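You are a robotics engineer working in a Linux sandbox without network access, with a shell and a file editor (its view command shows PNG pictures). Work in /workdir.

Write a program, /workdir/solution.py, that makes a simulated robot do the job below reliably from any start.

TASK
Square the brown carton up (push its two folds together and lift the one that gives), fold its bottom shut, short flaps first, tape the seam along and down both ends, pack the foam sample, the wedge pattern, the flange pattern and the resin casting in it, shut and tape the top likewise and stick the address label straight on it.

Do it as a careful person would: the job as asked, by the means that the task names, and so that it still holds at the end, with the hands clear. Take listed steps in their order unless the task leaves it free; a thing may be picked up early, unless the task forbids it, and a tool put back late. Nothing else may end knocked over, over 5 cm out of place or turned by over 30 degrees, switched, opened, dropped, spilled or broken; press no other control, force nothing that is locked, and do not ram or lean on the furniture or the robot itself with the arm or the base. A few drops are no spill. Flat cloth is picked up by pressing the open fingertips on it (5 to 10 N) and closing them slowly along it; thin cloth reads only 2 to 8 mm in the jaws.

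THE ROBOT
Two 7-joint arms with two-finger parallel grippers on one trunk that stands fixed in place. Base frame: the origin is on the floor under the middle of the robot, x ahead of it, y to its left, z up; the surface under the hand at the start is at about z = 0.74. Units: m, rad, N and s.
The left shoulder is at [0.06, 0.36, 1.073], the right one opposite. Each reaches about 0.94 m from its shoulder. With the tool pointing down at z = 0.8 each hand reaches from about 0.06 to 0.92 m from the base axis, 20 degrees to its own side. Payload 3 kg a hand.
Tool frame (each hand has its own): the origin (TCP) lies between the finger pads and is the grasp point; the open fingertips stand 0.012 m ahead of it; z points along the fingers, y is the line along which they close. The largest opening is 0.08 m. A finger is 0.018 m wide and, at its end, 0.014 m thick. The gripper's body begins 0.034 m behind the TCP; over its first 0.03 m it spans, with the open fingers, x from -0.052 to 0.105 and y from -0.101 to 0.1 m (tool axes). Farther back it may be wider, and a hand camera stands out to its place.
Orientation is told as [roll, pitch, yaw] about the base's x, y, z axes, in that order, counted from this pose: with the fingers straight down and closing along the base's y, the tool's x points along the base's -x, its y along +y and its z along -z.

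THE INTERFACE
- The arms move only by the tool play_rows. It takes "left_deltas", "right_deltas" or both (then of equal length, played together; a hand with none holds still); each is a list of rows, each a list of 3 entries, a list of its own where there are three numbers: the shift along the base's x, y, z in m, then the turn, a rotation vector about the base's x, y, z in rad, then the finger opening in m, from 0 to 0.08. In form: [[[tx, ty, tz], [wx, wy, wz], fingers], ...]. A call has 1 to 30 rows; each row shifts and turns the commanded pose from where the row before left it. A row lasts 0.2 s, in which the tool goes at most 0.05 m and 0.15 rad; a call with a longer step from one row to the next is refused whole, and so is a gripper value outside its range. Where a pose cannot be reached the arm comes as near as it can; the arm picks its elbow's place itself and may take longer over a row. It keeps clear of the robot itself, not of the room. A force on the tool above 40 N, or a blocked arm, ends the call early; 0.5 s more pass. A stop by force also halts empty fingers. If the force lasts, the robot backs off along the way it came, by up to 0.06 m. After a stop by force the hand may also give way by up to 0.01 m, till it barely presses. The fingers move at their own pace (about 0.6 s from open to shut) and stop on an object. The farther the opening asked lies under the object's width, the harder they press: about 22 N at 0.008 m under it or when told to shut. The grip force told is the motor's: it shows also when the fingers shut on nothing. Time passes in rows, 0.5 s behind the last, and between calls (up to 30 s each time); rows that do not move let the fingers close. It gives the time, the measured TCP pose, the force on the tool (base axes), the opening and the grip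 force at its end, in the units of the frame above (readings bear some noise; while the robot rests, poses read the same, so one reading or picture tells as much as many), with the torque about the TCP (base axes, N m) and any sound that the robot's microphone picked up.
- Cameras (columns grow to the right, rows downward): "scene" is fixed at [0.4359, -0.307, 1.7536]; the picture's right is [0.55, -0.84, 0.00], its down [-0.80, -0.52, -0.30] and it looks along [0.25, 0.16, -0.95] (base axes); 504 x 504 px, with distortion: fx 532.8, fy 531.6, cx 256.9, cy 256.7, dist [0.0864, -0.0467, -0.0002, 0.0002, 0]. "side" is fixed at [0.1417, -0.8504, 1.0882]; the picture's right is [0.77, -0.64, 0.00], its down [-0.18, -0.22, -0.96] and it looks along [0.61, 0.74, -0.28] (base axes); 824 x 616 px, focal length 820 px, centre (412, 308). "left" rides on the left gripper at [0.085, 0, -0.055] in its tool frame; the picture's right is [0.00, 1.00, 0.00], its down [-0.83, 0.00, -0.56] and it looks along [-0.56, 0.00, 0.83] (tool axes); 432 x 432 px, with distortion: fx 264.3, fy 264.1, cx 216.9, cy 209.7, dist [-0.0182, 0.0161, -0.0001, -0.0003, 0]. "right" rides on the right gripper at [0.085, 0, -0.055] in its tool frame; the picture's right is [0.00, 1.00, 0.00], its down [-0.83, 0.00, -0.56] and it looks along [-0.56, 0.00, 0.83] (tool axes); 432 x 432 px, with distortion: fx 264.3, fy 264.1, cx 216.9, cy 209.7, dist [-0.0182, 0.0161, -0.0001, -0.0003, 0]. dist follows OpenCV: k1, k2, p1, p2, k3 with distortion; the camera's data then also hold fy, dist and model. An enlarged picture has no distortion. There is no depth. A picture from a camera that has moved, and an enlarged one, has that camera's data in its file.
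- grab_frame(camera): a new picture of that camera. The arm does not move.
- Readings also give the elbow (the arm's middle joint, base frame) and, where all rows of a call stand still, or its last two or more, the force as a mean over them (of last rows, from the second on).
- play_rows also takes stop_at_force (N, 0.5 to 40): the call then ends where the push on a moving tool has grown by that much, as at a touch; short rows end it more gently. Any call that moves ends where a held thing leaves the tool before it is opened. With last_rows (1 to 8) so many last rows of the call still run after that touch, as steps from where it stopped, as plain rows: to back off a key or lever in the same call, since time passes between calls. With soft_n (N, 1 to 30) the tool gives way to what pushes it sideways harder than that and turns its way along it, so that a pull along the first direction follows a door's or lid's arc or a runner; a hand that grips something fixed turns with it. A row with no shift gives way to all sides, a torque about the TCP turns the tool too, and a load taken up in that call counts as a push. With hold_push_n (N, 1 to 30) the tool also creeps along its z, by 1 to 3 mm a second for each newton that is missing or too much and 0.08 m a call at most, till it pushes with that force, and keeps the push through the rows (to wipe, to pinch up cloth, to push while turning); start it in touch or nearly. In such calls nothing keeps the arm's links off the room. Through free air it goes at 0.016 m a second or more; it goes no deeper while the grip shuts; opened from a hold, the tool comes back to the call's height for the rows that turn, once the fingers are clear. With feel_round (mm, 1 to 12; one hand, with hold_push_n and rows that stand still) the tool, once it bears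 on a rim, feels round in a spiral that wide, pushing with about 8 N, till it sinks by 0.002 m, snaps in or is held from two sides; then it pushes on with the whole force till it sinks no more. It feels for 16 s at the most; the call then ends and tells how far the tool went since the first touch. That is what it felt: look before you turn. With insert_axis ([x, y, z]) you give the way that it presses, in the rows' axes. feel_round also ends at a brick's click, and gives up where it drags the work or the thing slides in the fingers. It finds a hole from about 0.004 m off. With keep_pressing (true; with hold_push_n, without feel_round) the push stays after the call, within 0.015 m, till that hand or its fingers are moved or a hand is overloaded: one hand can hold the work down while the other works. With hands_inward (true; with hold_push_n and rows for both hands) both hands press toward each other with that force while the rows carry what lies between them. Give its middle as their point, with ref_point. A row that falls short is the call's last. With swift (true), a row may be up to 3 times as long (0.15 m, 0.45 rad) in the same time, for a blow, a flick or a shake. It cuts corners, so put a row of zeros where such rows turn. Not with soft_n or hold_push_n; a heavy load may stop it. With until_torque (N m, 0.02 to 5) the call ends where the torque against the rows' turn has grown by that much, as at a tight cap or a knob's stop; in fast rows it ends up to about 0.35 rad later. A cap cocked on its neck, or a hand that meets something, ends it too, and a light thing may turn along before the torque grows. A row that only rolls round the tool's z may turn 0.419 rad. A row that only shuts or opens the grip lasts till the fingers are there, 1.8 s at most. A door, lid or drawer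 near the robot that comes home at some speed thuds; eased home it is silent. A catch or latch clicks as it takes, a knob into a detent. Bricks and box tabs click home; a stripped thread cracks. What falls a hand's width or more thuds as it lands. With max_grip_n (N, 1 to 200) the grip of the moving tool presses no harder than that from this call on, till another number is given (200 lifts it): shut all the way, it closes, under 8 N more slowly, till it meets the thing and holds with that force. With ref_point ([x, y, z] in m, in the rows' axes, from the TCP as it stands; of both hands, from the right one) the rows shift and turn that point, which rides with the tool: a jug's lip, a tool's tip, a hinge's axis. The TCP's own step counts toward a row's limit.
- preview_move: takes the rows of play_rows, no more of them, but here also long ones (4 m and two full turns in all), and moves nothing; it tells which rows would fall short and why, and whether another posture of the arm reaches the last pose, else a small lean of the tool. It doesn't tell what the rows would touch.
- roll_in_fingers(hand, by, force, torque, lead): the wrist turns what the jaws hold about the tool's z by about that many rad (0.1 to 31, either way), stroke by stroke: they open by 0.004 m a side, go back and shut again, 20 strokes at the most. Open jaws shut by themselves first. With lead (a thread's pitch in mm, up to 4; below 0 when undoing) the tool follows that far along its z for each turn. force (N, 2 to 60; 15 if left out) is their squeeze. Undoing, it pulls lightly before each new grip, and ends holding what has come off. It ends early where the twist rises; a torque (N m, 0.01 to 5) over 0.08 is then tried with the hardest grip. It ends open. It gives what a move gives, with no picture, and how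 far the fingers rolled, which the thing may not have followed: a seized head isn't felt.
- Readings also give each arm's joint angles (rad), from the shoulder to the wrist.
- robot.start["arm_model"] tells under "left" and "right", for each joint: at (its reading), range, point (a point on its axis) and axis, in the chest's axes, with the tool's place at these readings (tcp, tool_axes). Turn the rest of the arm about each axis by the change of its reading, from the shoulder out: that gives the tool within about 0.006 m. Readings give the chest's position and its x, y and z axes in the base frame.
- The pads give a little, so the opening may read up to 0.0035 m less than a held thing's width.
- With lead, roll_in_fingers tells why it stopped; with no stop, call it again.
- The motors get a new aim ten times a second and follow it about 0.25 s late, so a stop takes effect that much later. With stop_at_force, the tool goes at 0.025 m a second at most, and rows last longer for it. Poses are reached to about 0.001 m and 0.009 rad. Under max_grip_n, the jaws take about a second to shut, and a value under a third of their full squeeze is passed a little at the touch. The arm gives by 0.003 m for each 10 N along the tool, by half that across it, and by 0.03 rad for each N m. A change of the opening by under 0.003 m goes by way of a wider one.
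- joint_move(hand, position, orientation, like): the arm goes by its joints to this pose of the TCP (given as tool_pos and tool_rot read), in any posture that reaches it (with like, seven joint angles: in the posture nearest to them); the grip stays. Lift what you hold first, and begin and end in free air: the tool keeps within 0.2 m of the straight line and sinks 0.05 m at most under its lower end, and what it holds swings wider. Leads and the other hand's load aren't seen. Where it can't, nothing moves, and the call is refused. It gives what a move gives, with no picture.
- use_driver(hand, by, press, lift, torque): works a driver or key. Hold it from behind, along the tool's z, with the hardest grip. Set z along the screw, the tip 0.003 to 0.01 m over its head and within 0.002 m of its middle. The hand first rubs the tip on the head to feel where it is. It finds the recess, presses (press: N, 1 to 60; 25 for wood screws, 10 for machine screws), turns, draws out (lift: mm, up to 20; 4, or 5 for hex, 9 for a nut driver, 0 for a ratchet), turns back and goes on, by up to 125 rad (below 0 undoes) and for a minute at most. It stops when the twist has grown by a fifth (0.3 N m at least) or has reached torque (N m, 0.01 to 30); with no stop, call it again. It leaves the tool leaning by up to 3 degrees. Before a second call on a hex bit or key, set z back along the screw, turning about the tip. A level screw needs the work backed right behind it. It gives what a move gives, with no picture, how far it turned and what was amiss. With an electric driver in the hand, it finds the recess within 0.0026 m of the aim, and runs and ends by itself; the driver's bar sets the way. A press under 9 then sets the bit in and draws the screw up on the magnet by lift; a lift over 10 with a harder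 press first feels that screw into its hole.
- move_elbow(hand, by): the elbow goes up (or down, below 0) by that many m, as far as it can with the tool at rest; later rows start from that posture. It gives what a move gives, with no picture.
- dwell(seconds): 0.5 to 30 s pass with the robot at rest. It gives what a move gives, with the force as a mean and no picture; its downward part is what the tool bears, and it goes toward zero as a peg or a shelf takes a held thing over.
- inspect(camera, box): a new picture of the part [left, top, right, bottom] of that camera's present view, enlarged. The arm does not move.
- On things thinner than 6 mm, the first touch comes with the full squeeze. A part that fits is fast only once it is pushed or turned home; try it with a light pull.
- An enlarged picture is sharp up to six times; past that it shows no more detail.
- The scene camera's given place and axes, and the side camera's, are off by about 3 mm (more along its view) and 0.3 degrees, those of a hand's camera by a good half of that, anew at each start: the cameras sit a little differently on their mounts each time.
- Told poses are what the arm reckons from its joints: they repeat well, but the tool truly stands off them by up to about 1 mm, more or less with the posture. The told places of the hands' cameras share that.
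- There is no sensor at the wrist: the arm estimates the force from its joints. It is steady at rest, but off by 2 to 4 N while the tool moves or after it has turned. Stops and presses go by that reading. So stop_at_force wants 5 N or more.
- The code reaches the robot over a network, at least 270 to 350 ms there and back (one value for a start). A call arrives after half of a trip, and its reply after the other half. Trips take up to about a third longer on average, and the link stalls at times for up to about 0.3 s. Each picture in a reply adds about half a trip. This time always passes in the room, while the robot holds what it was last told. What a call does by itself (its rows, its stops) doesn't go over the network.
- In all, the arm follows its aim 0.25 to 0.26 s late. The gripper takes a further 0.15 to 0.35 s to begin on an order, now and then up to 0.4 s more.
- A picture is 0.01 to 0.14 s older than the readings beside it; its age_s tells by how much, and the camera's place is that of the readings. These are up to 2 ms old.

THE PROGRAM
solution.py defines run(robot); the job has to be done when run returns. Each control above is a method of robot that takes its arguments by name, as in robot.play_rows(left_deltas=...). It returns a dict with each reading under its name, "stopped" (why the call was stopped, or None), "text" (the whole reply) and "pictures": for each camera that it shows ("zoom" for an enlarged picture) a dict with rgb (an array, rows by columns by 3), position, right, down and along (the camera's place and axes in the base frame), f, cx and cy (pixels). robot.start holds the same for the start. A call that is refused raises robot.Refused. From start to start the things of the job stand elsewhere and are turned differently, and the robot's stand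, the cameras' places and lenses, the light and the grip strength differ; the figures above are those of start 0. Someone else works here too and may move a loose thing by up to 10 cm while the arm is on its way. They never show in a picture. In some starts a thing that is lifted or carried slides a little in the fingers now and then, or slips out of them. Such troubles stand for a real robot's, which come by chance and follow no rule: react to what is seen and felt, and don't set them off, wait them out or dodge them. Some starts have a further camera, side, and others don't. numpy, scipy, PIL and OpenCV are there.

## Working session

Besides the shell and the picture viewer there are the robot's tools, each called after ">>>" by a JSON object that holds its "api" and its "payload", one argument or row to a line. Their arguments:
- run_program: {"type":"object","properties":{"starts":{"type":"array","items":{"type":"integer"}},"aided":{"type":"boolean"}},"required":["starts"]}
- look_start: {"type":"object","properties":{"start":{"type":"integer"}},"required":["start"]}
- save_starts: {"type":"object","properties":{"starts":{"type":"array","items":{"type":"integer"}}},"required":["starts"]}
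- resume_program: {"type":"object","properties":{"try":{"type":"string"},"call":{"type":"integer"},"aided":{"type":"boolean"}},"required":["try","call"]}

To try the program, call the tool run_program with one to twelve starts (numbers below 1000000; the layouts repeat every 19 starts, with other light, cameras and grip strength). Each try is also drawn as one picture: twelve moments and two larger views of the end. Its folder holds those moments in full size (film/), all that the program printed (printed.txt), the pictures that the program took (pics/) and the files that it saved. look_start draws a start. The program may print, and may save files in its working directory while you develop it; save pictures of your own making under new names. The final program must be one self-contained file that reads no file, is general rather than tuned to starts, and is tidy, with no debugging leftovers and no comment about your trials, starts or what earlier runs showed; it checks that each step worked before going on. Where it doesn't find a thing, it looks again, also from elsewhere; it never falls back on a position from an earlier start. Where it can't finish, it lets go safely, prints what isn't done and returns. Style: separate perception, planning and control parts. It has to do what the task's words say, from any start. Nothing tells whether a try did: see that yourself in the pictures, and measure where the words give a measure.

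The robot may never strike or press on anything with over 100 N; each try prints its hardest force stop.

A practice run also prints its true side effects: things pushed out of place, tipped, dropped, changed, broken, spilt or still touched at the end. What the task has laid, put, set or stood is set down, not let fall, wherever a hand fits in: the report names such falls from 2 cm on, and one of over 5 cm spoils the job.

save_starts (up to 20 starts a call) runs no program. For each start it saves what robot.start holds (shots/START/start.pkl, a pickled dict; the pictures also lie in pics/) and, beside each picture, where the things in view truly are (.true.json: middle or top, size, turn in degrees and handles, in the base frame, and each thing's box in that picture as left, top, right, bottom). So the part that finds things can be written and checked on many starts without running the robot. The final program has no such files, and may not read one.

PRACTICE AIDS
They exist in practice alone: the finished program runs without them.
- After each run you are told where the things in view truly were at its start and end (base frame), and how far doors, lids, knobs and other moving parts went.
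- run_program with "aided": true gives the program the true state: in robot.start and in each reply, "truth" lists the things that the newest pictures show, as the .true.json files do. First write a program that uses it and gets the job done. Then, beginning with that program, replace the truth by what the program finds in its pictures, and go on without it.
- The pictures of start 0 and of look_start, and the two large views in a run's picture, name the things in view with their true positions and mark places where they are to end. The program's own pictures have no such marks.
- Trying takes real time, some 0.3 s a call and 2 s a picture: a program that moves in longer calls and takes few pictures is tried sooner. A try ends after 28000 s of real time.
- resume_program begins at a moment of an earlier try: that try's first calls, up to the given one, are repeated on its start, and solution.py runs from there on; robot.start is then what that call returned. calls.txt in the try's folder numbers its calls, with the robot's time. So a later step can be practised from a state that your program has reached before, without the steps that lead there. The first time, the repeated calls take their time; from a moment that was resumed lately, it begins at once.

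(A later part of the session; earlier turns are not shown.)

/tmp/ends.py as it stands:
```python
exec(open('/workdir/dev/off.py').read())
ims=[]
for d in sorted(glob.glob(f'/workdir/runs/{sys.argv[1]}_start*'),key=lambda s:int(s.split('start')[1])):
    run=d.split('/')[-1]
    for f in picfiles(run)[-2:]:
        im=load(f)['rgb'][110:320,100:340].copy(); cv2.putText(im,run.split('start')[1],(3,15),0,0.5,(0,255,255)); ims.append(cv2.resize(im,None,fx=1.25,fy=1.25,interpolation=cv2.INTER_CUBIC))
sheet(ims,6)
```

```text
truly, at the start (base frame, m): brown carton middle [0.705, -0.135, 0.742], turned -148.0 degrees; foam sample middle [0.447, 0.152, 0.755], turned 104.0 degrees; brown carton inside top [0.683, -0.1, 0.823], turned -148.0 degrees; wedge pattern middle [0.499, 0.033, 0.753], turned 44.0 degrees; flange pattern middle [0.531, 0.288, 0.755], turned 111.0 degrees; resin casting middle [0.627, 0.11, 0.757], turned -86.0 degrees; address label middle [0.755, 0.14, 0.815], turned -90.0 degrees; brown carton back top flap middle [0.617, -0.296, 0.751], turned to 0.0 degrees (shut 90.0, open 0.0); brown carton back wall middle [0.57, -0.22, 0.751], turned to 178.0 degrees (shut 90.0, open 0.0); brown carton back bottom flap middle [0.523, -0.145, 0.751], turned to 0.0 degrees (shut 90.0, open 0.0); brown carton right bottom flap middle [0.499, -0.164, 0.745], turned to -0.0 degrees (shut 90.0, open 0.0); brown carton front top flap middle [0.753, -0.211, 0.742], turned to 0.0 degrees (shut 90.0, open 0.0); brown carton left top flap middle [0.776, -0.191, 0.748], turned to 0.0 degrees (shut 90.0, open 0.0); brown carton left wall middle [0.731, -0.119, 0.748], turned to 2.0 degrees (shut 90.0, open 0.0); brown carton front bottom flap middle [0.658, -0.06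, 0.742], turned to 0.0 degrees (shut 90.0, open 0.0); brown carton left bottom flap middle [0.686, -0.047, 0.748], turned to 0.0 degrees (shut 90.0, open 0.0)
truly, at the end (base frame, m): brown carton middle [0.662, -0.147, 0.79], turned -106.0 degrees; foam sample middle [0.593, -0.042, 0.762], turned -15.0 degrees; brown carton inside top [0.583, -0.125, 0.748], turned -106.0 degrees; wedge pattern middle [0.556, -0.19, 0.76], turned 12.0 degrees; flange pattern middle [0.553, -0.146, 0.762], turned 63.0 degrees; resin casting middle [0.573, -0.099, 0.763], turned 165.0 degrees; address label middle [0.55, -0.09, 0.84], turned 165.0 degrees; brown carton right top flap middle [0.563, -0.194, 0.834], turned to 89.9 degrees (shut 90.0, open 0.0); brown carton left top flap middle [0.602, -0.057, 0.834], turned to 89.9 degrees (shut 90.0, open 0.0); brown carton back top flap middle [0.543, -0.115, 0.838], turned to 90.2 degrees (shut 90.0, open 0.0); brown carton right wall middle [0.552, -0.233, 0.79], turned to 89.5 degrees (shut 90.0, open 0.0); brown carton left wall middle [0.612, -0.018, 0.79], turned to 89.5 degrees (shut 90.0, open 0.0); brown carton front top flap middle [0.622, -0.136, 0.838], turned to 90.2 degrees (shut 90.0, open 0.0); brown carton back wall middle [0.504, -0.104, 0.79], turned to 90.5 degrees (shut 90.0, open 0.0); brown carton right bottom flap middle [0.563, -0.194, 0.745], turned to 89.7 degrees (shut 90.0, open 0.0); brown carton left bottom flap middle [0.602, -0.057, 0.745], turned to 89.7 degrees (shut 90.0, open 0.0)
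truly, parts that move: brown carton back top flap turns from 90 (shut) to 0 (open) degrees: 0 at the start, -50.8 to 90.3 on the way, 90.2 at the end; brown carton back wall turns from 90 (shut) to 0 (open) degrees: 178 at the start, 90 to 178 on the way, 90.5 at the end; brown carton back bottom flap turns from 90 (shut) to 0 (open) degrees: 0 at the start, -1.1 to 90.3 on the way, 90 at the end; brown carton right bottom flap turns from 90 (shut) to 0 (open) degrees: -0 at the start, -0 to 115 on the way, 89.7 at the end; brown carton front top flap turns from 90 (shut) to 0 (open) degrees: 0 at the start, -37.4 to 90.3 on the way, 90.2 at the end; brown carton left top flap turns from 90 (shut) to 0 (open) degrees: 0 at the start, -1.2 to 111.2 on the way, 89.9 at the end; brown carton left wall turns from 90 (shut) to 0 (open) degrees: 2 at the start, 2 to 90 on the way, 89.5 at the end; brown carton front bottom flap turns from 90 (shut) to 0 (open) degrees: 0 at the start, -0.2 to 90.3 on the way, 90 at the end
All done.

start 116: the program ran to its end; ended at 812 s after 294 calls; force stops 0; side effects: none; picture: runs/067_start116/film.png
truly, at the start (base frame, m): brown carton middle [0.575, -0.267, 0.742], turned -74.0 degrees; foam sample middle [0.578, -0.088, 0.755], turned 130.0 degrees; brown carton inside top [0.534, -0.279, 0.823], turned -74.0 degrees; wedge pattern middle [0.528, 0.148, 0.753], turned -8.0 degrees; flange pattern middle [0.616, 0.056, 0.755], turned 151.0 degrees; resin casting middle [0.466, -0.011, 0.757], turned 108.0 degrees; address label middle [0.729, -0.019, 0.815], turned -61.0 degrees; brown carton left bottom flap middle [0.485, -0.261, 0.748], turned to 0.0 degrees (shut 90.0, open 0.0); brown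 carton front bottom flap middle [0.489, -0.291, 0.742], turned to 0.0 degrees (shut 90.0, open 0.0); brown carton left wall middle [0.566, -0.238, 0.748], turned to 2.0 degrees (shut 90.0, open 0.0); brown carton back bottom flap middle [0.532, -0.445, 0.751], turned to 0.0 degrees (shut 90.0, open 0.0); brown carton back wall middle [0.618, -0.421, 0.751], turned to 178.0 degrees (shut 90.0, open 0.0); label feeder middle [0.751, -0.006, 0.777], turned -61.0 degrees; brown carton right bottom flap middle [0.544, -0.473, 0.745], turned to -0.0 degrees (shut 90.0, open 0.0); brown carton right wall middle [0.626, -0.45, 0.745], turned to 2.0 degrees (shut 90.0, open 0.0); brown carton left top flap middle [0.648, -0.215, 0.748], turned to 0.0 degrees (shut 90.0, open 0.0)
truly, at the end (base frame, m): brown carton middle [0.627, -0.311, 0.79], turned -100.0 degrees; foam sample middle [0.551, -0.213, 0.762], turned -12.0 degrees; brown carton inside top [0.546, -0.296, 0.748], turned -100.0 degrees; wedge pattern middle [0.522, -0.367, 0.76], turned 15.0 degrees; flange pattern middle [0.52, -0.321, 0.762], turned 144.0 degrees; resin casting middle [0.533, -0.273, 0.763], turned -10.0 degrees; address label middle [0.509, -0.267, 0.84], turned 171.0 degrees; brown carton right top flap middle [0.532, -0.367, 0.834], turned to 89.9 degrees (shut 90.0, open 0.0); brown carton left top flap middle [0.559, -0.227, 0.834], turned to 89.9 degrees (shut 90.0, open 0.0); brown carton back top flap middle [0.505, -0.291, 0.838], turned to 90.2 degrees (shut 90.0, open 0.0); brown carton right wall middle [0.526, -0.407, 0.79], turned to 89.0 degrees (shut 90.0, open 0.0); brown carton left wall middle [0.566, -0.187, 0.79], turned to 89.0 degrees (shut 90.0, open 0.0); brown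 carton front top flap middle [0.587, -0.304, 0.838], turned to 90.2 degrees (shut 90.0, open 0.0); brown carton back wall middle [0.465, -0.284, 0.79], turned to 91.0 degrees (shut 90.0, open 0.0); brown carton right bottom flap middle [0.532, -0.367, 0.745], turned to 89.7 degrees (shut 90.0, open 0.0); brown carton left bottom flap middle [0.559, -0.227, 0.745], turned to 89.7 degrees (shut 90.0, open 0.0)
truly, parts that move: brown carton left bottom flap turns from 90 (shut) to 0 (open) degrees: 0 at the start, 0 to 116.1 on the way, 89.7 at the end; brown carton front bottom flap turns from 90 (shut) to 0 (open) degrees: 0 at the start, 0 to 90.3 on the way, 90 at the end; brown carton left wall turns from 90 (shut) to 0 (open) degrees: 2 at the start, 2 to 89.8 on the way, 89 at the end; brown carton back bottom flap turns from 90 (shut) to 0 (open) degrees: 0 at the start, 0 to 90.3 on the way, 90 at the end; brown carton back wall turns from 90 (shut) to 0 (open) degrees: 178 at the start, 90.2 to 178 on the way, 91 at the end; brown carton right bottom flap turns from 90 (shut) to 0 (open) degrees: -0 at the start, -0.1 to 118.1 on the way, 89.7 at the end; brown carton right wall turns from 90 (shut) to 0 (open) degrees: 2 at the start, 2 to 89.8 on the way, 89 at the end; brown carton left top flap turns from 90 (shut) to 0 (open) degrees: 0 at the start, -0.5 to 108.1 on the way, 89.9 at the end
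All done.

start 117: the program ran to its end; ended at 851 s after 306 calls; force stops 0; side effects: none; picture: runs/067_start117/film.png
truly, at the start (base frame, m): brown carton middle [0.65, -0.22, 0.742], turned -90.0 degrees; foam sample middle [0.761, -0.072, 0.755], turned -11.0 degrees; brown carton inside top [0.608, -0.22, 0.823], turned -90.0 degrees; wedge pattern middle [0.612, 0.115, 0.753], turned -134.0 degrees; flange pattern middle [0.59, -0.012, 0.755], turned 66.0 degrees; resin casting middle [0.489, 0.086, 0.757], turned 122.0 degrees; address label middle [0.805, 0.04, 0.815], turned -90.0 degrees; brown carton front bottom flap middle [0.561, -0.22, 0.742], turned to 0.0 degrees (shut 90.0, open 0.0); brown carton left bottom flap middle [0.565, -0.19, 0.748], turned to 0.0 degrees (shut 90.0, open 0.0); brown carton back bottom flap middle [0.561, -0.38, 0.751], turned to 0.0 degrees (shut 90.0, open 0.0); brown carton right bottom flap middle [0.565, -0.41, 0.745], turned to -0.0 degrees (shut 90.0, open 0.0); label feeder middle [0.831, 0.04, 0.777], turned -90.0 degrees; brown carton left wall middle [0.65, -0.19, 0.748], turned to 2.0 degrees (shut 90.0, open 0.0); brown carton back wall middle [0.65, -0.38, 0.751], turned to 178.0 degrees (shut 90.0, open 0.0); brown carton right wall middle [0.65, -0.41, 0.745], turned to 2.0 degrees (shut 90.0, open 0.0); brown carton left top flap middle [0.735, -0.19, 0.748], turned to 0.0 degrees (shut 90.0, open 0.0)
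truly, at the end (base frame, m): brown carton middle [0.671, -0.162, 0.79], turned -101.0 degrees; foam sample middle [0.593, -0.064, 0.762], turned -10.0 degrees; brown carton inside top [0.591, -0.146, 0.748], turned -101.0 degrees; wedge pattern middle [0.544, -0.22, 0.76], turned 167.0 degrees; flange pattern middle [0.566, -0.172, 0.762], turned 107.0 degrees; resin casting middle [0.577, -0.122, 0.763], turned -11.0 degrees; address label middle [0.553, -0.115, 0.84], turned 170.0 degrees; brown carton right top flap middle [0.576, -0.217, 0.834], turned to 89.9 degrees (shut 90.0, open 0.0); brown carton left top flap middle [0.604, -0.077, 0.834], turned to 89.9 degrees (shut 90.0, open 0.0); brown carton back top flap middle [0.55, -0.14, 0.838], turned to 90.2 degrees (shut 90.0, open 0.0); brown carton right wall middle [0.569, -0.257, 0.79], turned to 89.3 degrees (shut 90.0, open 0.0); brown carton left wall middle [0.611, -0.037, 0.79], turned to 89.3 degrees (shut 90.0, open 0.0); brown carton front top flap middle [0.631, -0.154, 0.838], turned to 90.2 degrees (shut 90.0, open 0.0); brown carton back wall middle [0.51, -0.132, 0.79], turned to 90.7 degrees (shut 90.0, open 0.0); brown carton right bottom flap middle [0.576, -0.217, 0.745], turned to 89.7 degrees (shut 90.0, open 0.0); brown carton left bottom flap middle [0.604, -0.077, 0.745], turned to 89.7 degrees (shut 90.0, open 0.0)
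truly, parts that move: brown carton front bottom flap turns from 90 (shut) to 0 (open) degrees: 0 at the start, 0 to 90.3 on the way, 90 at the end; brown carton left bottom flap turns from 90 (shut) to 0 (open) degrees: 0 at the start, 0 to 116.2 on the way, 89.7 at the end; brown carton back bottom flap turns from 90 (shut) to 0 (open) degrees: 0 at the start, -0.2 to 90.3 on the way, 90 at the end; brown carton right bottom flap turns from 90 (shut) to 0 (open) degrees: -0 at the start, -0 to 117.6 on the way, 89.7 at the end; brown carton left wall turns from 90 (shut) to 0 (open) degrees: 2 at the start, 2 to 90.1 on the way, 89.3 at the end; brown carton back wall turns from 90 (shut) to 0 (open) degrees: 178 at the start, 89.9 to 178 on the way, 90.7 at the end; brown carton right wall turns from 90 (shut) to 0 (open) degrees: 2 at the start, 2 to 90.1 on the way, 89.3 at the end; brown carton left top flap turns from 90 (shut) to 0 (open) degrees: 0 at the start, -0.9 to 109.4 on the way, 89.9 at the end
Could not tape the top: stopped in row 7 (right hand): the held thing left the tool; the commanded pose is now the measured one
All done.

start 118: the program ran to its end; ended at 741 s after 276 calls; force stops 0; side effects: none; picture: runs/067_start118/film.png
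truly, at the start (base frame, m): brown carton middle [0.644, -0.192, 0.742], turned -88.0 degrees; foam sample middle [0.602, 0.015, 0.755], turned -94.0 degrees; brown carton inside top [0.602, -0.194, 0.823], turned -88.0 degrees; wedge pattern middle [0.624, 0.224, 0.753], turned 60.0 degrees; flange pattern middle [0.521, 0.044, 0.755], turned 62.0 degrees; resin casting middle [0.609, 0.124, 0.757], turned -1.0 degrees; address label middle [0.832, 0.027, 0.815], turned -90.0 degrees; brown carton back bottom flap middle [0.562, -0.355, 0.751], turned to 0.0 degrees (shut 90.0, open 0.0); brown carton right bottom flap middle [0.567, -0.385, 0.745], turned to -0.0 degrees (shut 90.0, open 0.0); brown carton front bottom flap middle [0.556, -0.196, 0.742], turned to 0.0 degrees (shut 90.0, open 0.0); brown carton left bottom flap middle [0.558, -0.165, 0.748], turned to 0.0 degrees (shut 90.0, open 0.0); brown carton back wall middle [0.651, -0.352, 0.751], turned to 178.0 degrees (shut 90.0, open 0.0); brown carton right wall middle [0.652, -0.382, 0.745], turned to 2.0 degrees (shut 90.0, open 0.0); brown carton left wall middle [0.643, -0.162, 0.748], turned to 2.0 degrees (shut 90.0, open 0.0); brown carton back top flap middle [0.739, -0.348, 0.751], turned to 0.0 degrees (shut 90.0, open 0.0); brown carton right top flap middle [0.737, -0.379, 0.745], turned to -0.0 degrees (shut 90.0, open 0.0)
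truly, at the end (base frame, m): brown carton middle [0.644, -0.161, 0.79], turned -100.0 degrees; foam sample middle [0.565, -0.066, 0.762], turned 170.0 degrees; brown carton inside top [0.563, -0.147, 0.748], turned -100.0 degrees; wedge pattern middle [0.546, -0.215, 0.76], turned 27.0 degrees; flange pattern middle [0.54, -0.17, 0.762], turned 19.0 degrees; resin casting middle [0.553, -0.123, 0.763], turned -10.0 degrees; address label middle [0.524, -0.117, 0.84], turned 171.0 degrees; brown carton right top flap middle [0.551, -0.217, 0.834], turned to 89.9 degrees (shut 90.0, open 0.0); brown carton left top flap middle [0.575, -0.077, 0.834], turned to 89.9 degrees (shut 90.0, open 0.0); brown carton back top flap middle [0.523, -0.141, 0.838], turned to 90.2 degrees (shut 90.0, open 0.0); brown carton right wall middle [0.544, -0.257, 0.79], turned to 89.6 degrees (shut 90.0, open 0.0); brown carton left wall middle [0.582, -0.037, 0.79], turned to 89.6 degrees (shut 90.0, open 0.0); brown carton front top flap middle [0.604, -0.154, 0.838], turned to 90.2 degrees (shut 90.0, open 0.0); brown carton back wall middle [0.482, -0.134, 0.79], turned to 90.4 degrees (shut 90.0, open 0.0); brown carton right bottom flap middle [0.551, -0.217, 0.745], turned to 89.7 degrees (shut 90.0, open 0.0); brown carton left bottom flap middle [0.575, -0.077, 0.745], turned to 89.7 degrees (shut 90.0, open 0.0)
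truly, parts that move: brown carton back bottom flap turns from 90 (shut) to 0 (open) degrees: 0 at the start, -0.6 to 90.3 on the way, 90 at the end; brown carton right bottom flap turns from 90 (shut) to 0 (open) degrees: -0 at the start, -0 to 116.9 on the way, 89.7 at the end; brown carton front bottom flap turns from 90 (shut) to 0 (open) degrees: 0 at the start, -0.1 to 90.3 on the way, 90 at the end; brown carton left bottom flap turns from 90 (shut) to 0 (open) degrees: 0 at the start, 0 to 115.2 on the way, 89.7 at the end; brown carton back wall turns from 90 (shut) to 0 (open) degrees: 178 at the start, 89.6 to 178 on the way, 90.4 at the end; brown carton right wall turns from 90 (shut) to 0 (open) degrees: 2 at the start, 2 to 90.4 on the way, 89.6 at the end; brown carton left wall turns from 90 (shut) to 0 (open) degrees: 2 at the start, 2 to 90.4 on the way, 89.6 at the end; brown carton back top flap turns from 90 (shut) to 0 (open) degrees: 0 at the start, -52.5 to 90.3 on the way, 90.2 at the end
All done.
```

```bash
cd /workdir && cp solution.py /workdir/final_067.py && python3 /tmp/ends.py 067; cat runs/067_start114/calls.txt | cut -c1-200 | sed -n 100,215p; ls runs/067_start114/pics | wc -l
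```

```text
100 257.4 s grab_frame
101 261.7 s play_rows
102 262.0 s grab_frame
103 264.5 s play_rows
104 269.4 s play_rows
105 276.4 s play_rows
106 278.1 s play_rows
107 278.5 s grab_frame
108 279.1 s grab_frame
109 284.7 s play_rows
110 290.0 s play_rows
111 296.9 s play_rows
112 299.4 s play_rows
113 306.2 s play_rows
114 307.4 s move_elbow
115 307.7 s preview_move
116 312.6 s play_rows
117 316.5 s play_rows
118 320.6 s play_rows
119 327.9 s play_rows
120 333.2 s play_rows
121 335.7 s play_rows
122 339.0 s play_rows
123 343.2 s play_rows
124 343.6 s grab_frame
125 344.2 s grab_frame
126 346.1 s play_rows
127 346.5 s grab_frame
128 347.1 s grab_frame
129 354.9 s play_rows
130 357.6 s play_rows
131 360.3 s play_rows
132 360.6 s grab_frame
133 361.2 s grab_frame
134 368.5 s play_rows
135 374.0 s play_rows
136 377.1 s play_rows
137 377.5 s grab_frame
138 378.0 s grab_frame
139 382.6 s play_rows
140 384.3 s play_rows
141 385.9 s play_rows
142 389.2 s play_rows
143 392.5 s play_rows
144 395.3 s play_rows
145 395.6 s grab_frame
146 396.1 s grab_frame
147 400.7 s play_rows
148 402.5 s play_rows
149 404.3 s play_rows
150 407.6 s play_rows
151 410.9 s play_rows
152 413.8 s play_rows
153 414.1 s grab_frame
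154 414.7 s grab_frame
155 419.4 s play_rows
156 421.1 s play_rows
157 422.8 s play_rows
158 426.2 s play_rows
159 429.5 s play_rows
160 432.5 s play_rows
161 435.3 s joint_move
162 435.7 s grab_frame
163 436.2 s grab_frame
164 441.2 s play_rows
165 442.9 s play_rows
166 444.6 s play_rows
167 447.9 s play_rows
168 451.1 s play_rows
169 453.9 s play_rows
170 457.1 s joint_move
171 457.5 s grab_frame
172 458.1 s grab_frame
173 465.5 s play_rows
174 471.1 s play_rows
175 474.2 s play_rows
176 474.6 s grab_frame
177 475.2 s grab_frame
178 476.9 s play_rows
179 477.3 s grab_frame
180 477.8 s grab_frame
181 486.2 s play_rows
182 490.3 s play_rows
183 494.1 s play_rows
184 494.5 s grab_frame
185 495.1 s grab_frame
186 502.5 s play_rows
187 506.7 s play_rows
188 511.7 s play_rows
189 512.0 s grab_frame
190 512.7 s grab_frame
191 514.9 s play_rows
192 518.4 s play_rows
193 518.7 s grab_frame
194 522.8 s play_rows
195 525.3 s play_rows
196 530.2 s play_rows
197 532.2 s play_rows
198 534.8 s play_rows
199 537.4 s play_rows
200 539.7 s play_rows
201 541.5 s play_rows
202 546.2 s play_rows
203 549.0 s play_rows
204 551.1 s play_rows
205 551.5 s grab_frame
206 552.0 s grab_frame
207 553.6 s play_rows
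208 557.1 s play_rows
209 557.5 s grab_frame
210 561.6 s play_rows
211 564.2 s play_rows
212 568.3 s play_rows
213 570.3 s play_rows
214 572.9 s play_rows
215 575.4 s play_rows
224
```

View /workdir/v/m.png

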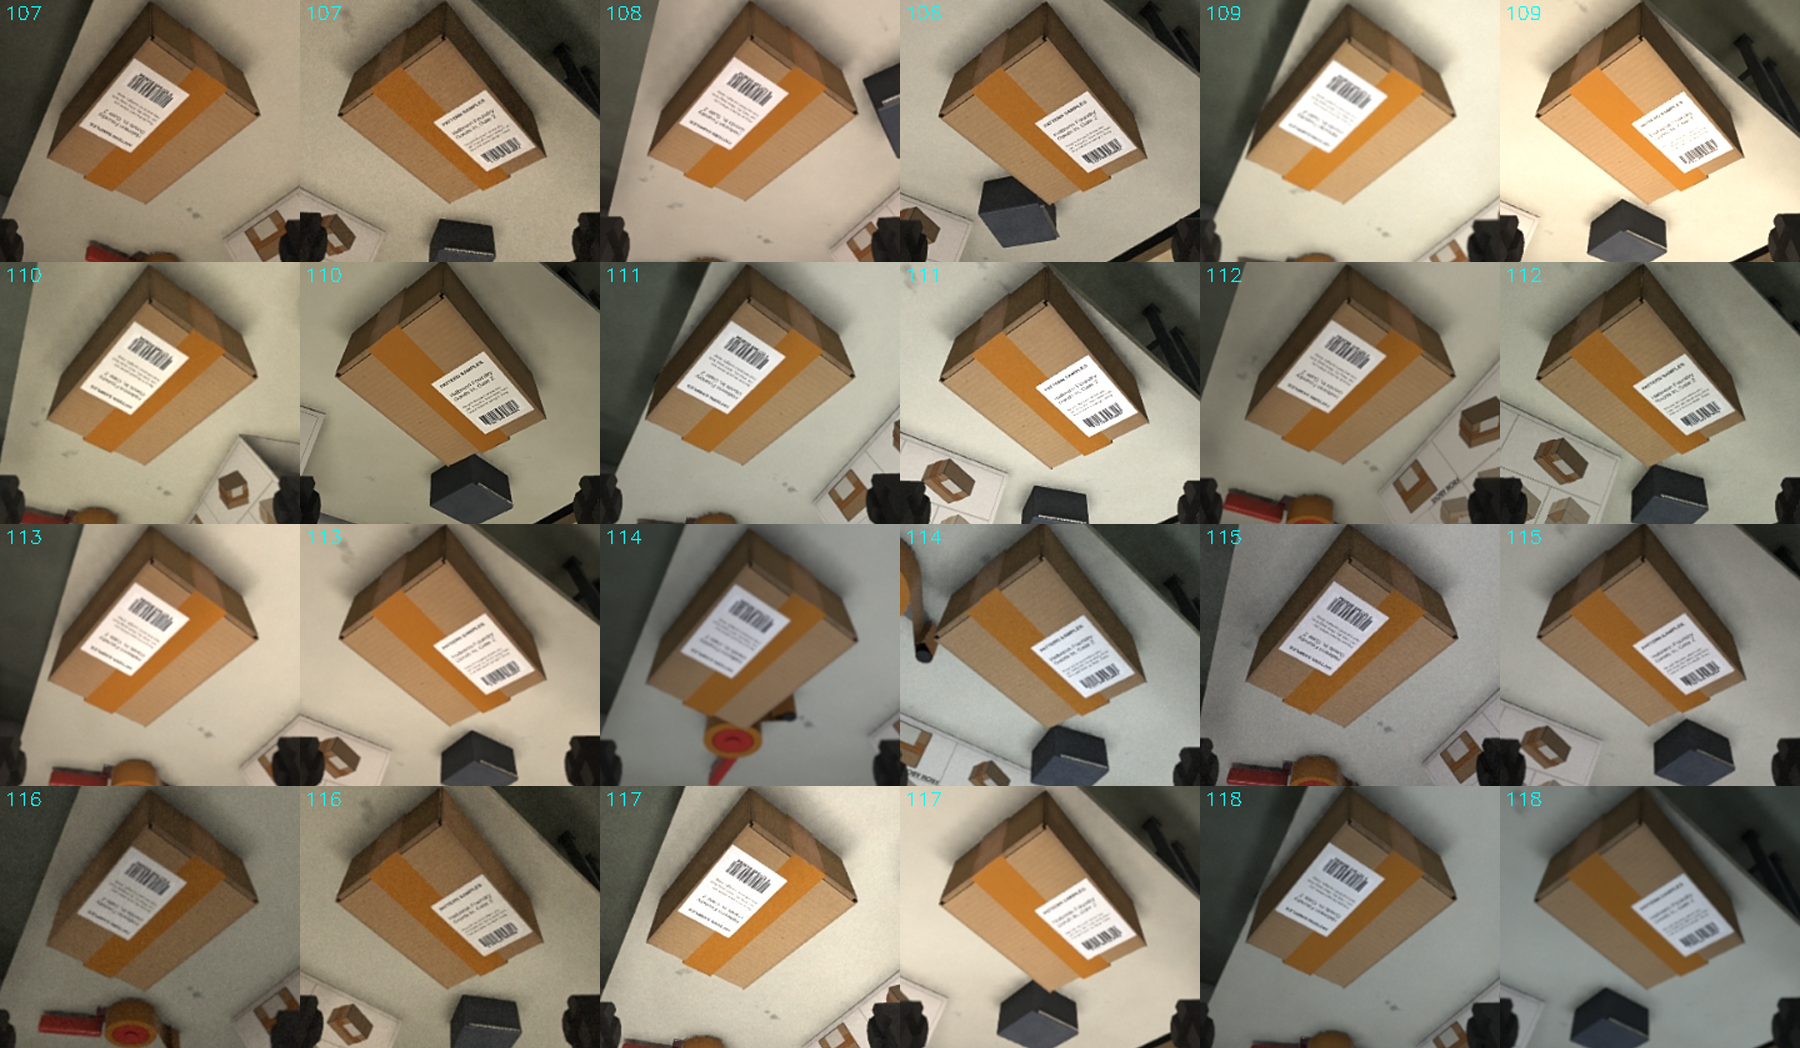

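View /workdir/runs/067_start114/film.png

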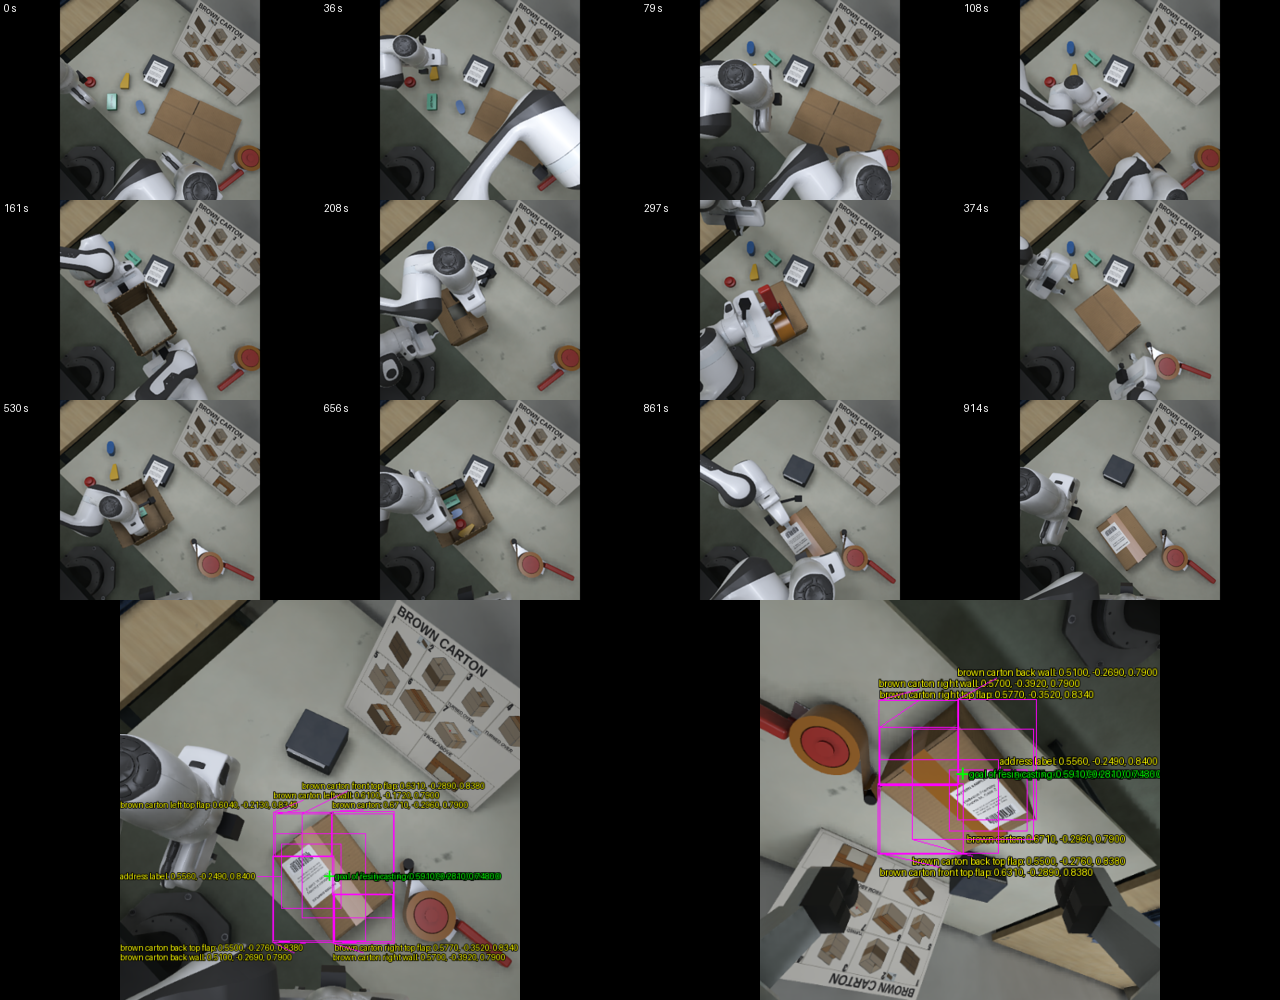

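```bash
cd /workdir && cat runs/067_start114/calls.txt | cut -c1-200 | awk '{printf "%s:%s:%s  ", $1,$2,substr($4,1,4)}' | fold -w 220 | sed -n 1,40p; ls runs/067_start114/pics | grep png | tr '\n' ' '; ls runs/067_start114/film
```

```text
1:2.1:play  2:2.5:grab  3:3.1:grab  4:6.1:play  5:6.5:grab  6:7.1:grab  7:22.8:play  8:23.1:grab  9:27.0:play  10:29.0:play  11:31.3:play  12:33.4:play  13:36.2:play  14:40.5:play  15:40.8:grab  16:44.9:play  17:46.7:pla
y  18:50.0:play  19:51.9:play  20:54.7:play  21:59.5:play  22:59.8:grab  23:63.9:play  24:65.7:play  25:69.5:play  26:71.4:play  27:75.0:play  28:78.9:play  29:79.3:grab  30:79.9:grab  31:84.0:play  32:84.3:grab  33:84.9
:grab  34:92.5:play  35:95.4:play  36:95.8:grab  37:96.3:grab  38:99.7:play  39:100.1:grab  40:100.6:grab  41:107.8:play  42:114.7:play  43:118.4:play  44:121.3:play  45:123.9:join  46:124.3:grab  47:124.8:grab  48:126.7
:play  49:127.1:grab  50:127.6:grab  51:135.3:play  52:142.0:play  53:144.9:play  54:147.4:join  55:152.9:join  56:153.2:grab  57:153.8:grab  58:161.1:play  59:165.4:play  60:168.1:play  61:168.5:grab  62:169.0:grab  63:
170.7:play  64:171.1:grab  65:171.6:grab  66:179.0:play  67:182.7:play  68:185.5:play  69:185.9:grab  70:186.5:grab  71:187.4:prev  72:194.4:play  73:201.5:play  74:208.4:play  75:210.3:play  76:214.7:play  77:215.1:grab
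  78:215.7:grab  79:217.4:play  80:217.8:grab  81:218.4:grab  82:222.4:play  83:222.8:grab  84:225.2:play  85:225.7:grab  86:229.9:play  87:230.3:grab  88:232.8:play  89:236.3:play  90:237.9:play  91:241.2:play  92:244.9
:play  93:245.2:grab  94:245.8:grab  95:250.5:play  96:250.9:grab  97:253.8:play  98:254.2:grab  99:257.1:play  100:257.4:grab  101:261.7:play  102:262.0:grab  103:264.5:play  104:269.4:play  105:276.4:play  106:278.1:pl
ay  107:278.5:grab  108:279.1:grab  109:284.7:play  110:290.0:play  111:296.9:play  112:299.4:play  113:306.2:play  114:307.4:move  115:307.7:prev  116:312.6:play  117:316.5:play  118:320.6:play  119:327.9:play  120:333.
2:play  121:335.7:play  122:339.0:play  123:343.2:play  124:343.6:grab  125:344.2:grab  126:346.1:play  127:346.5:grab  128:347.1:grab  129:354.9:play  130:357.6:play  131:360.3:play  132:360.6:grab  133:361.2:grab  134:
368.5:play  135:374.0:play  136:377.1:play  137:377.5:grab  138:378.0:grab  139:382.6:play  140:384.3:play  141:385.9:play  142:389.2:play  143:392.5:play  144:395.3:play  145:395.6:grab  146:396.1:grab  147:400.7:play  
148:402.5:play  149:404.3:play  150:407.6:play  151:410.9:play  152:413.8:play  153:414.1:grab  154:414.7:grab  155:419.4:play  156:421.1:play  157:422.8:play  158:426.2:play  159:429.5:play  160:432.5:play  161:435.3:jo
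in  162:435.7:grab  163:436.2:grab  164:441.2:play  165:442.9:play  166:444.6:play  167:447.9:play  168:451.1:play  169:453.9:play  170:457.1:join  171:457.5:grab  172:458.1:grab  173:465.5:play  174:471.1:play  175:474.
2:play  176:474.6:grab  177:475.2:grab  178:476.9:play  179:477.3:grab  180:477.8:grab  181:486.2:play  182:490.3:play  183:494.1:play  184:494.5:grab  185:495.1:grab  186:502.5:play  187:506.7:play  188:511.7:play  189:
512.0:grab  190:512.7:grab  191:514.9:play  192:518.4:play  193:518.7:grab  194:522.8:play  195:525.3:play  196:530.2:play  197:532.2:play  198:534.8:play  199:537.4:play  200:539.7:play  201:541.5:play  202:546.2:play  
203:549.0:play  204:551.1:play  205:551.5:grab  206:552.0:grab  207:553.6:play  208:557.1:play  209:557.5:grab  210:561.6:play  211:564.2:play  212:568.3:play  213:570.3:play  214:572.9:play  215:575.4:play  216:577.6:pl
ay  217:579.4:play  218:585.6:play  219:588.3:play  220:590.5:play  221:590.8:grab  222:591.4:grab  223:593.0:play  224:596.5:play  225:596.9:grab  226:600.9:play  227:603.4:play  228:607.0:play  229:609.1:play  230:611.
7:play  231:614.4:play  232:616.7:play  233:618.4:play  234:620.7:play  235:623.3:play  236:625.5:play  237:626.0:grab  238:626.6:grab  239:628.2:play  240:632.3:play  241:632.7:grab  242:636.8:play  243:639.2:play  244:
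643.3:play  245:645.5:play  246:648.2:play  247:650.7:play  248:653.3:play  249:655.5:play  250:655.9:grab  251:656.4:grab  252:660.9:play  253:661.3:grab  254:661.9:grab  255:669.5:play  256:673.1:play  257:675.9:play  
258:676.3:grab  259:676.8:grab  260:677.8:prev  261:684.8:play  262:692.2:play  263:699.2:play  264:704.2:play  265:709.2:play  266:709.6:grab  267:710.2:grab  268:711.9:play  269:712.3:grab  270:712.9:grab  271:717.2:pl
ay  272:717.5:grab  273:720.7:play  274:721.0:grab  275:723.9:play  276:724.3:grab  277:728.5:play  278:728.9:grab  279:731.5:play  280:736.4:play  281:743.3:play  282:745.0:play  283:745.4:grab  284:746.1:grab  285:751.
6:play  286:756.9:play  287:763.9:play  288:766.4:play  289:773.1:play  290:774.7:move  291:775.1:prev  292:781.3:play  293:785.1:play  294:789.2:play  295:796.5:play  296:801.8:play  297:803.5:play  298:805.1:play  299:
808.4:play  300:811.6:play  301:816.1:play  302:819.1:join  303:819.5:grab  304:820.0:grab  305:821.5:play  306:821.9:grab  307:822.5:grab  308:829.7:play  309:835.1:play  310:837.6:play  311:838.0:grab  312:838.5:grab  
313:841.4:play  314:841.8:prev  315:843.1:play  316:843.6:grab  317:849.0:play  318:852.3:play  319:855.0:play  320:855.3:grab  321:855.9:grab  322:860.5:play  323:862.2:play  324:862.6:grab  325:864.6:play  326:865.1:gr
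ab  327:866.9:play  328:867.3:grab  329:874.6:play  330:880.3:play  331:884.5:play  332:884.9:grab  333:885.5:grab  334:893.4:play  335:901.3:play  336:908.2:play  337:910.1:play  338:912.6:play  339:912.9:grab  340:913.
5:grab  000_left.png 000_right.png 000_scene.png 000_side.png 002_left.png 003_right.png 006_left.png 007_right.png 010_left.png 019_left.png 029_left.png 039_left.png 040_right.png 043_left.png 044_right.png 048_left.png 049_right.png 052_left.png 053_right.png 062_left.png 063_right.png 065_left.png 066_right.png 075_left.png 076_right.png 081_left.png 082_right.png 085_left.png 086_right.png 091_left.png 092_right.png 101_left.png 102_right.png 104_left.png 105_right.png 108_right.png 110_right.png 112_right.png 119_left.png 120_right.png 123_right.png 125_right.png 127_right.png 129_right.png 135_right.png 137_left.png 156_left.png 157_right.png 159_left.png 160_right.png 165_left.png 166_right.png 171_left.png 172_right.png 180_left.png 181_right.png 188_left.png 189_right.png 198_left.png 199_right.png 208_left.png 209_right.png 214_left.png 215_right.png 217_left.png 218_right.png 222_left.png 223_right.png 228_left.png 229_right.png 232_left.png 245_left.png 246_right.png 249_left.png 262_left.png 263_right.png 267_left.png 280_left.png 281_right.png 284_left.png 293_left.png 294_right.png 297_left.png 298_right.png 302_left.png 303_right.png 311_left.png 312_right.png 314_left.png 315_right.png 317_right.png 319_right.png 321_right.png 323_right.png 329_right.png 330_left.png 351_left.png 352_right.png 354_left.png 355_right.png 359_left.png 360_right.png 364_left.png 368_left.png 369_right.png 373_right.png 375_right.png 377_right.png 381_left.png 382_right.png 389_left.png 390_right.png 00_0s.png
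01_36s.png
02_79s.png
03_108s.png
04_161s.png
05_208s.png
06_297s.png
07_374s.png
08_530s.png
09_656s.png
10_861s.png
11_914s.png
```

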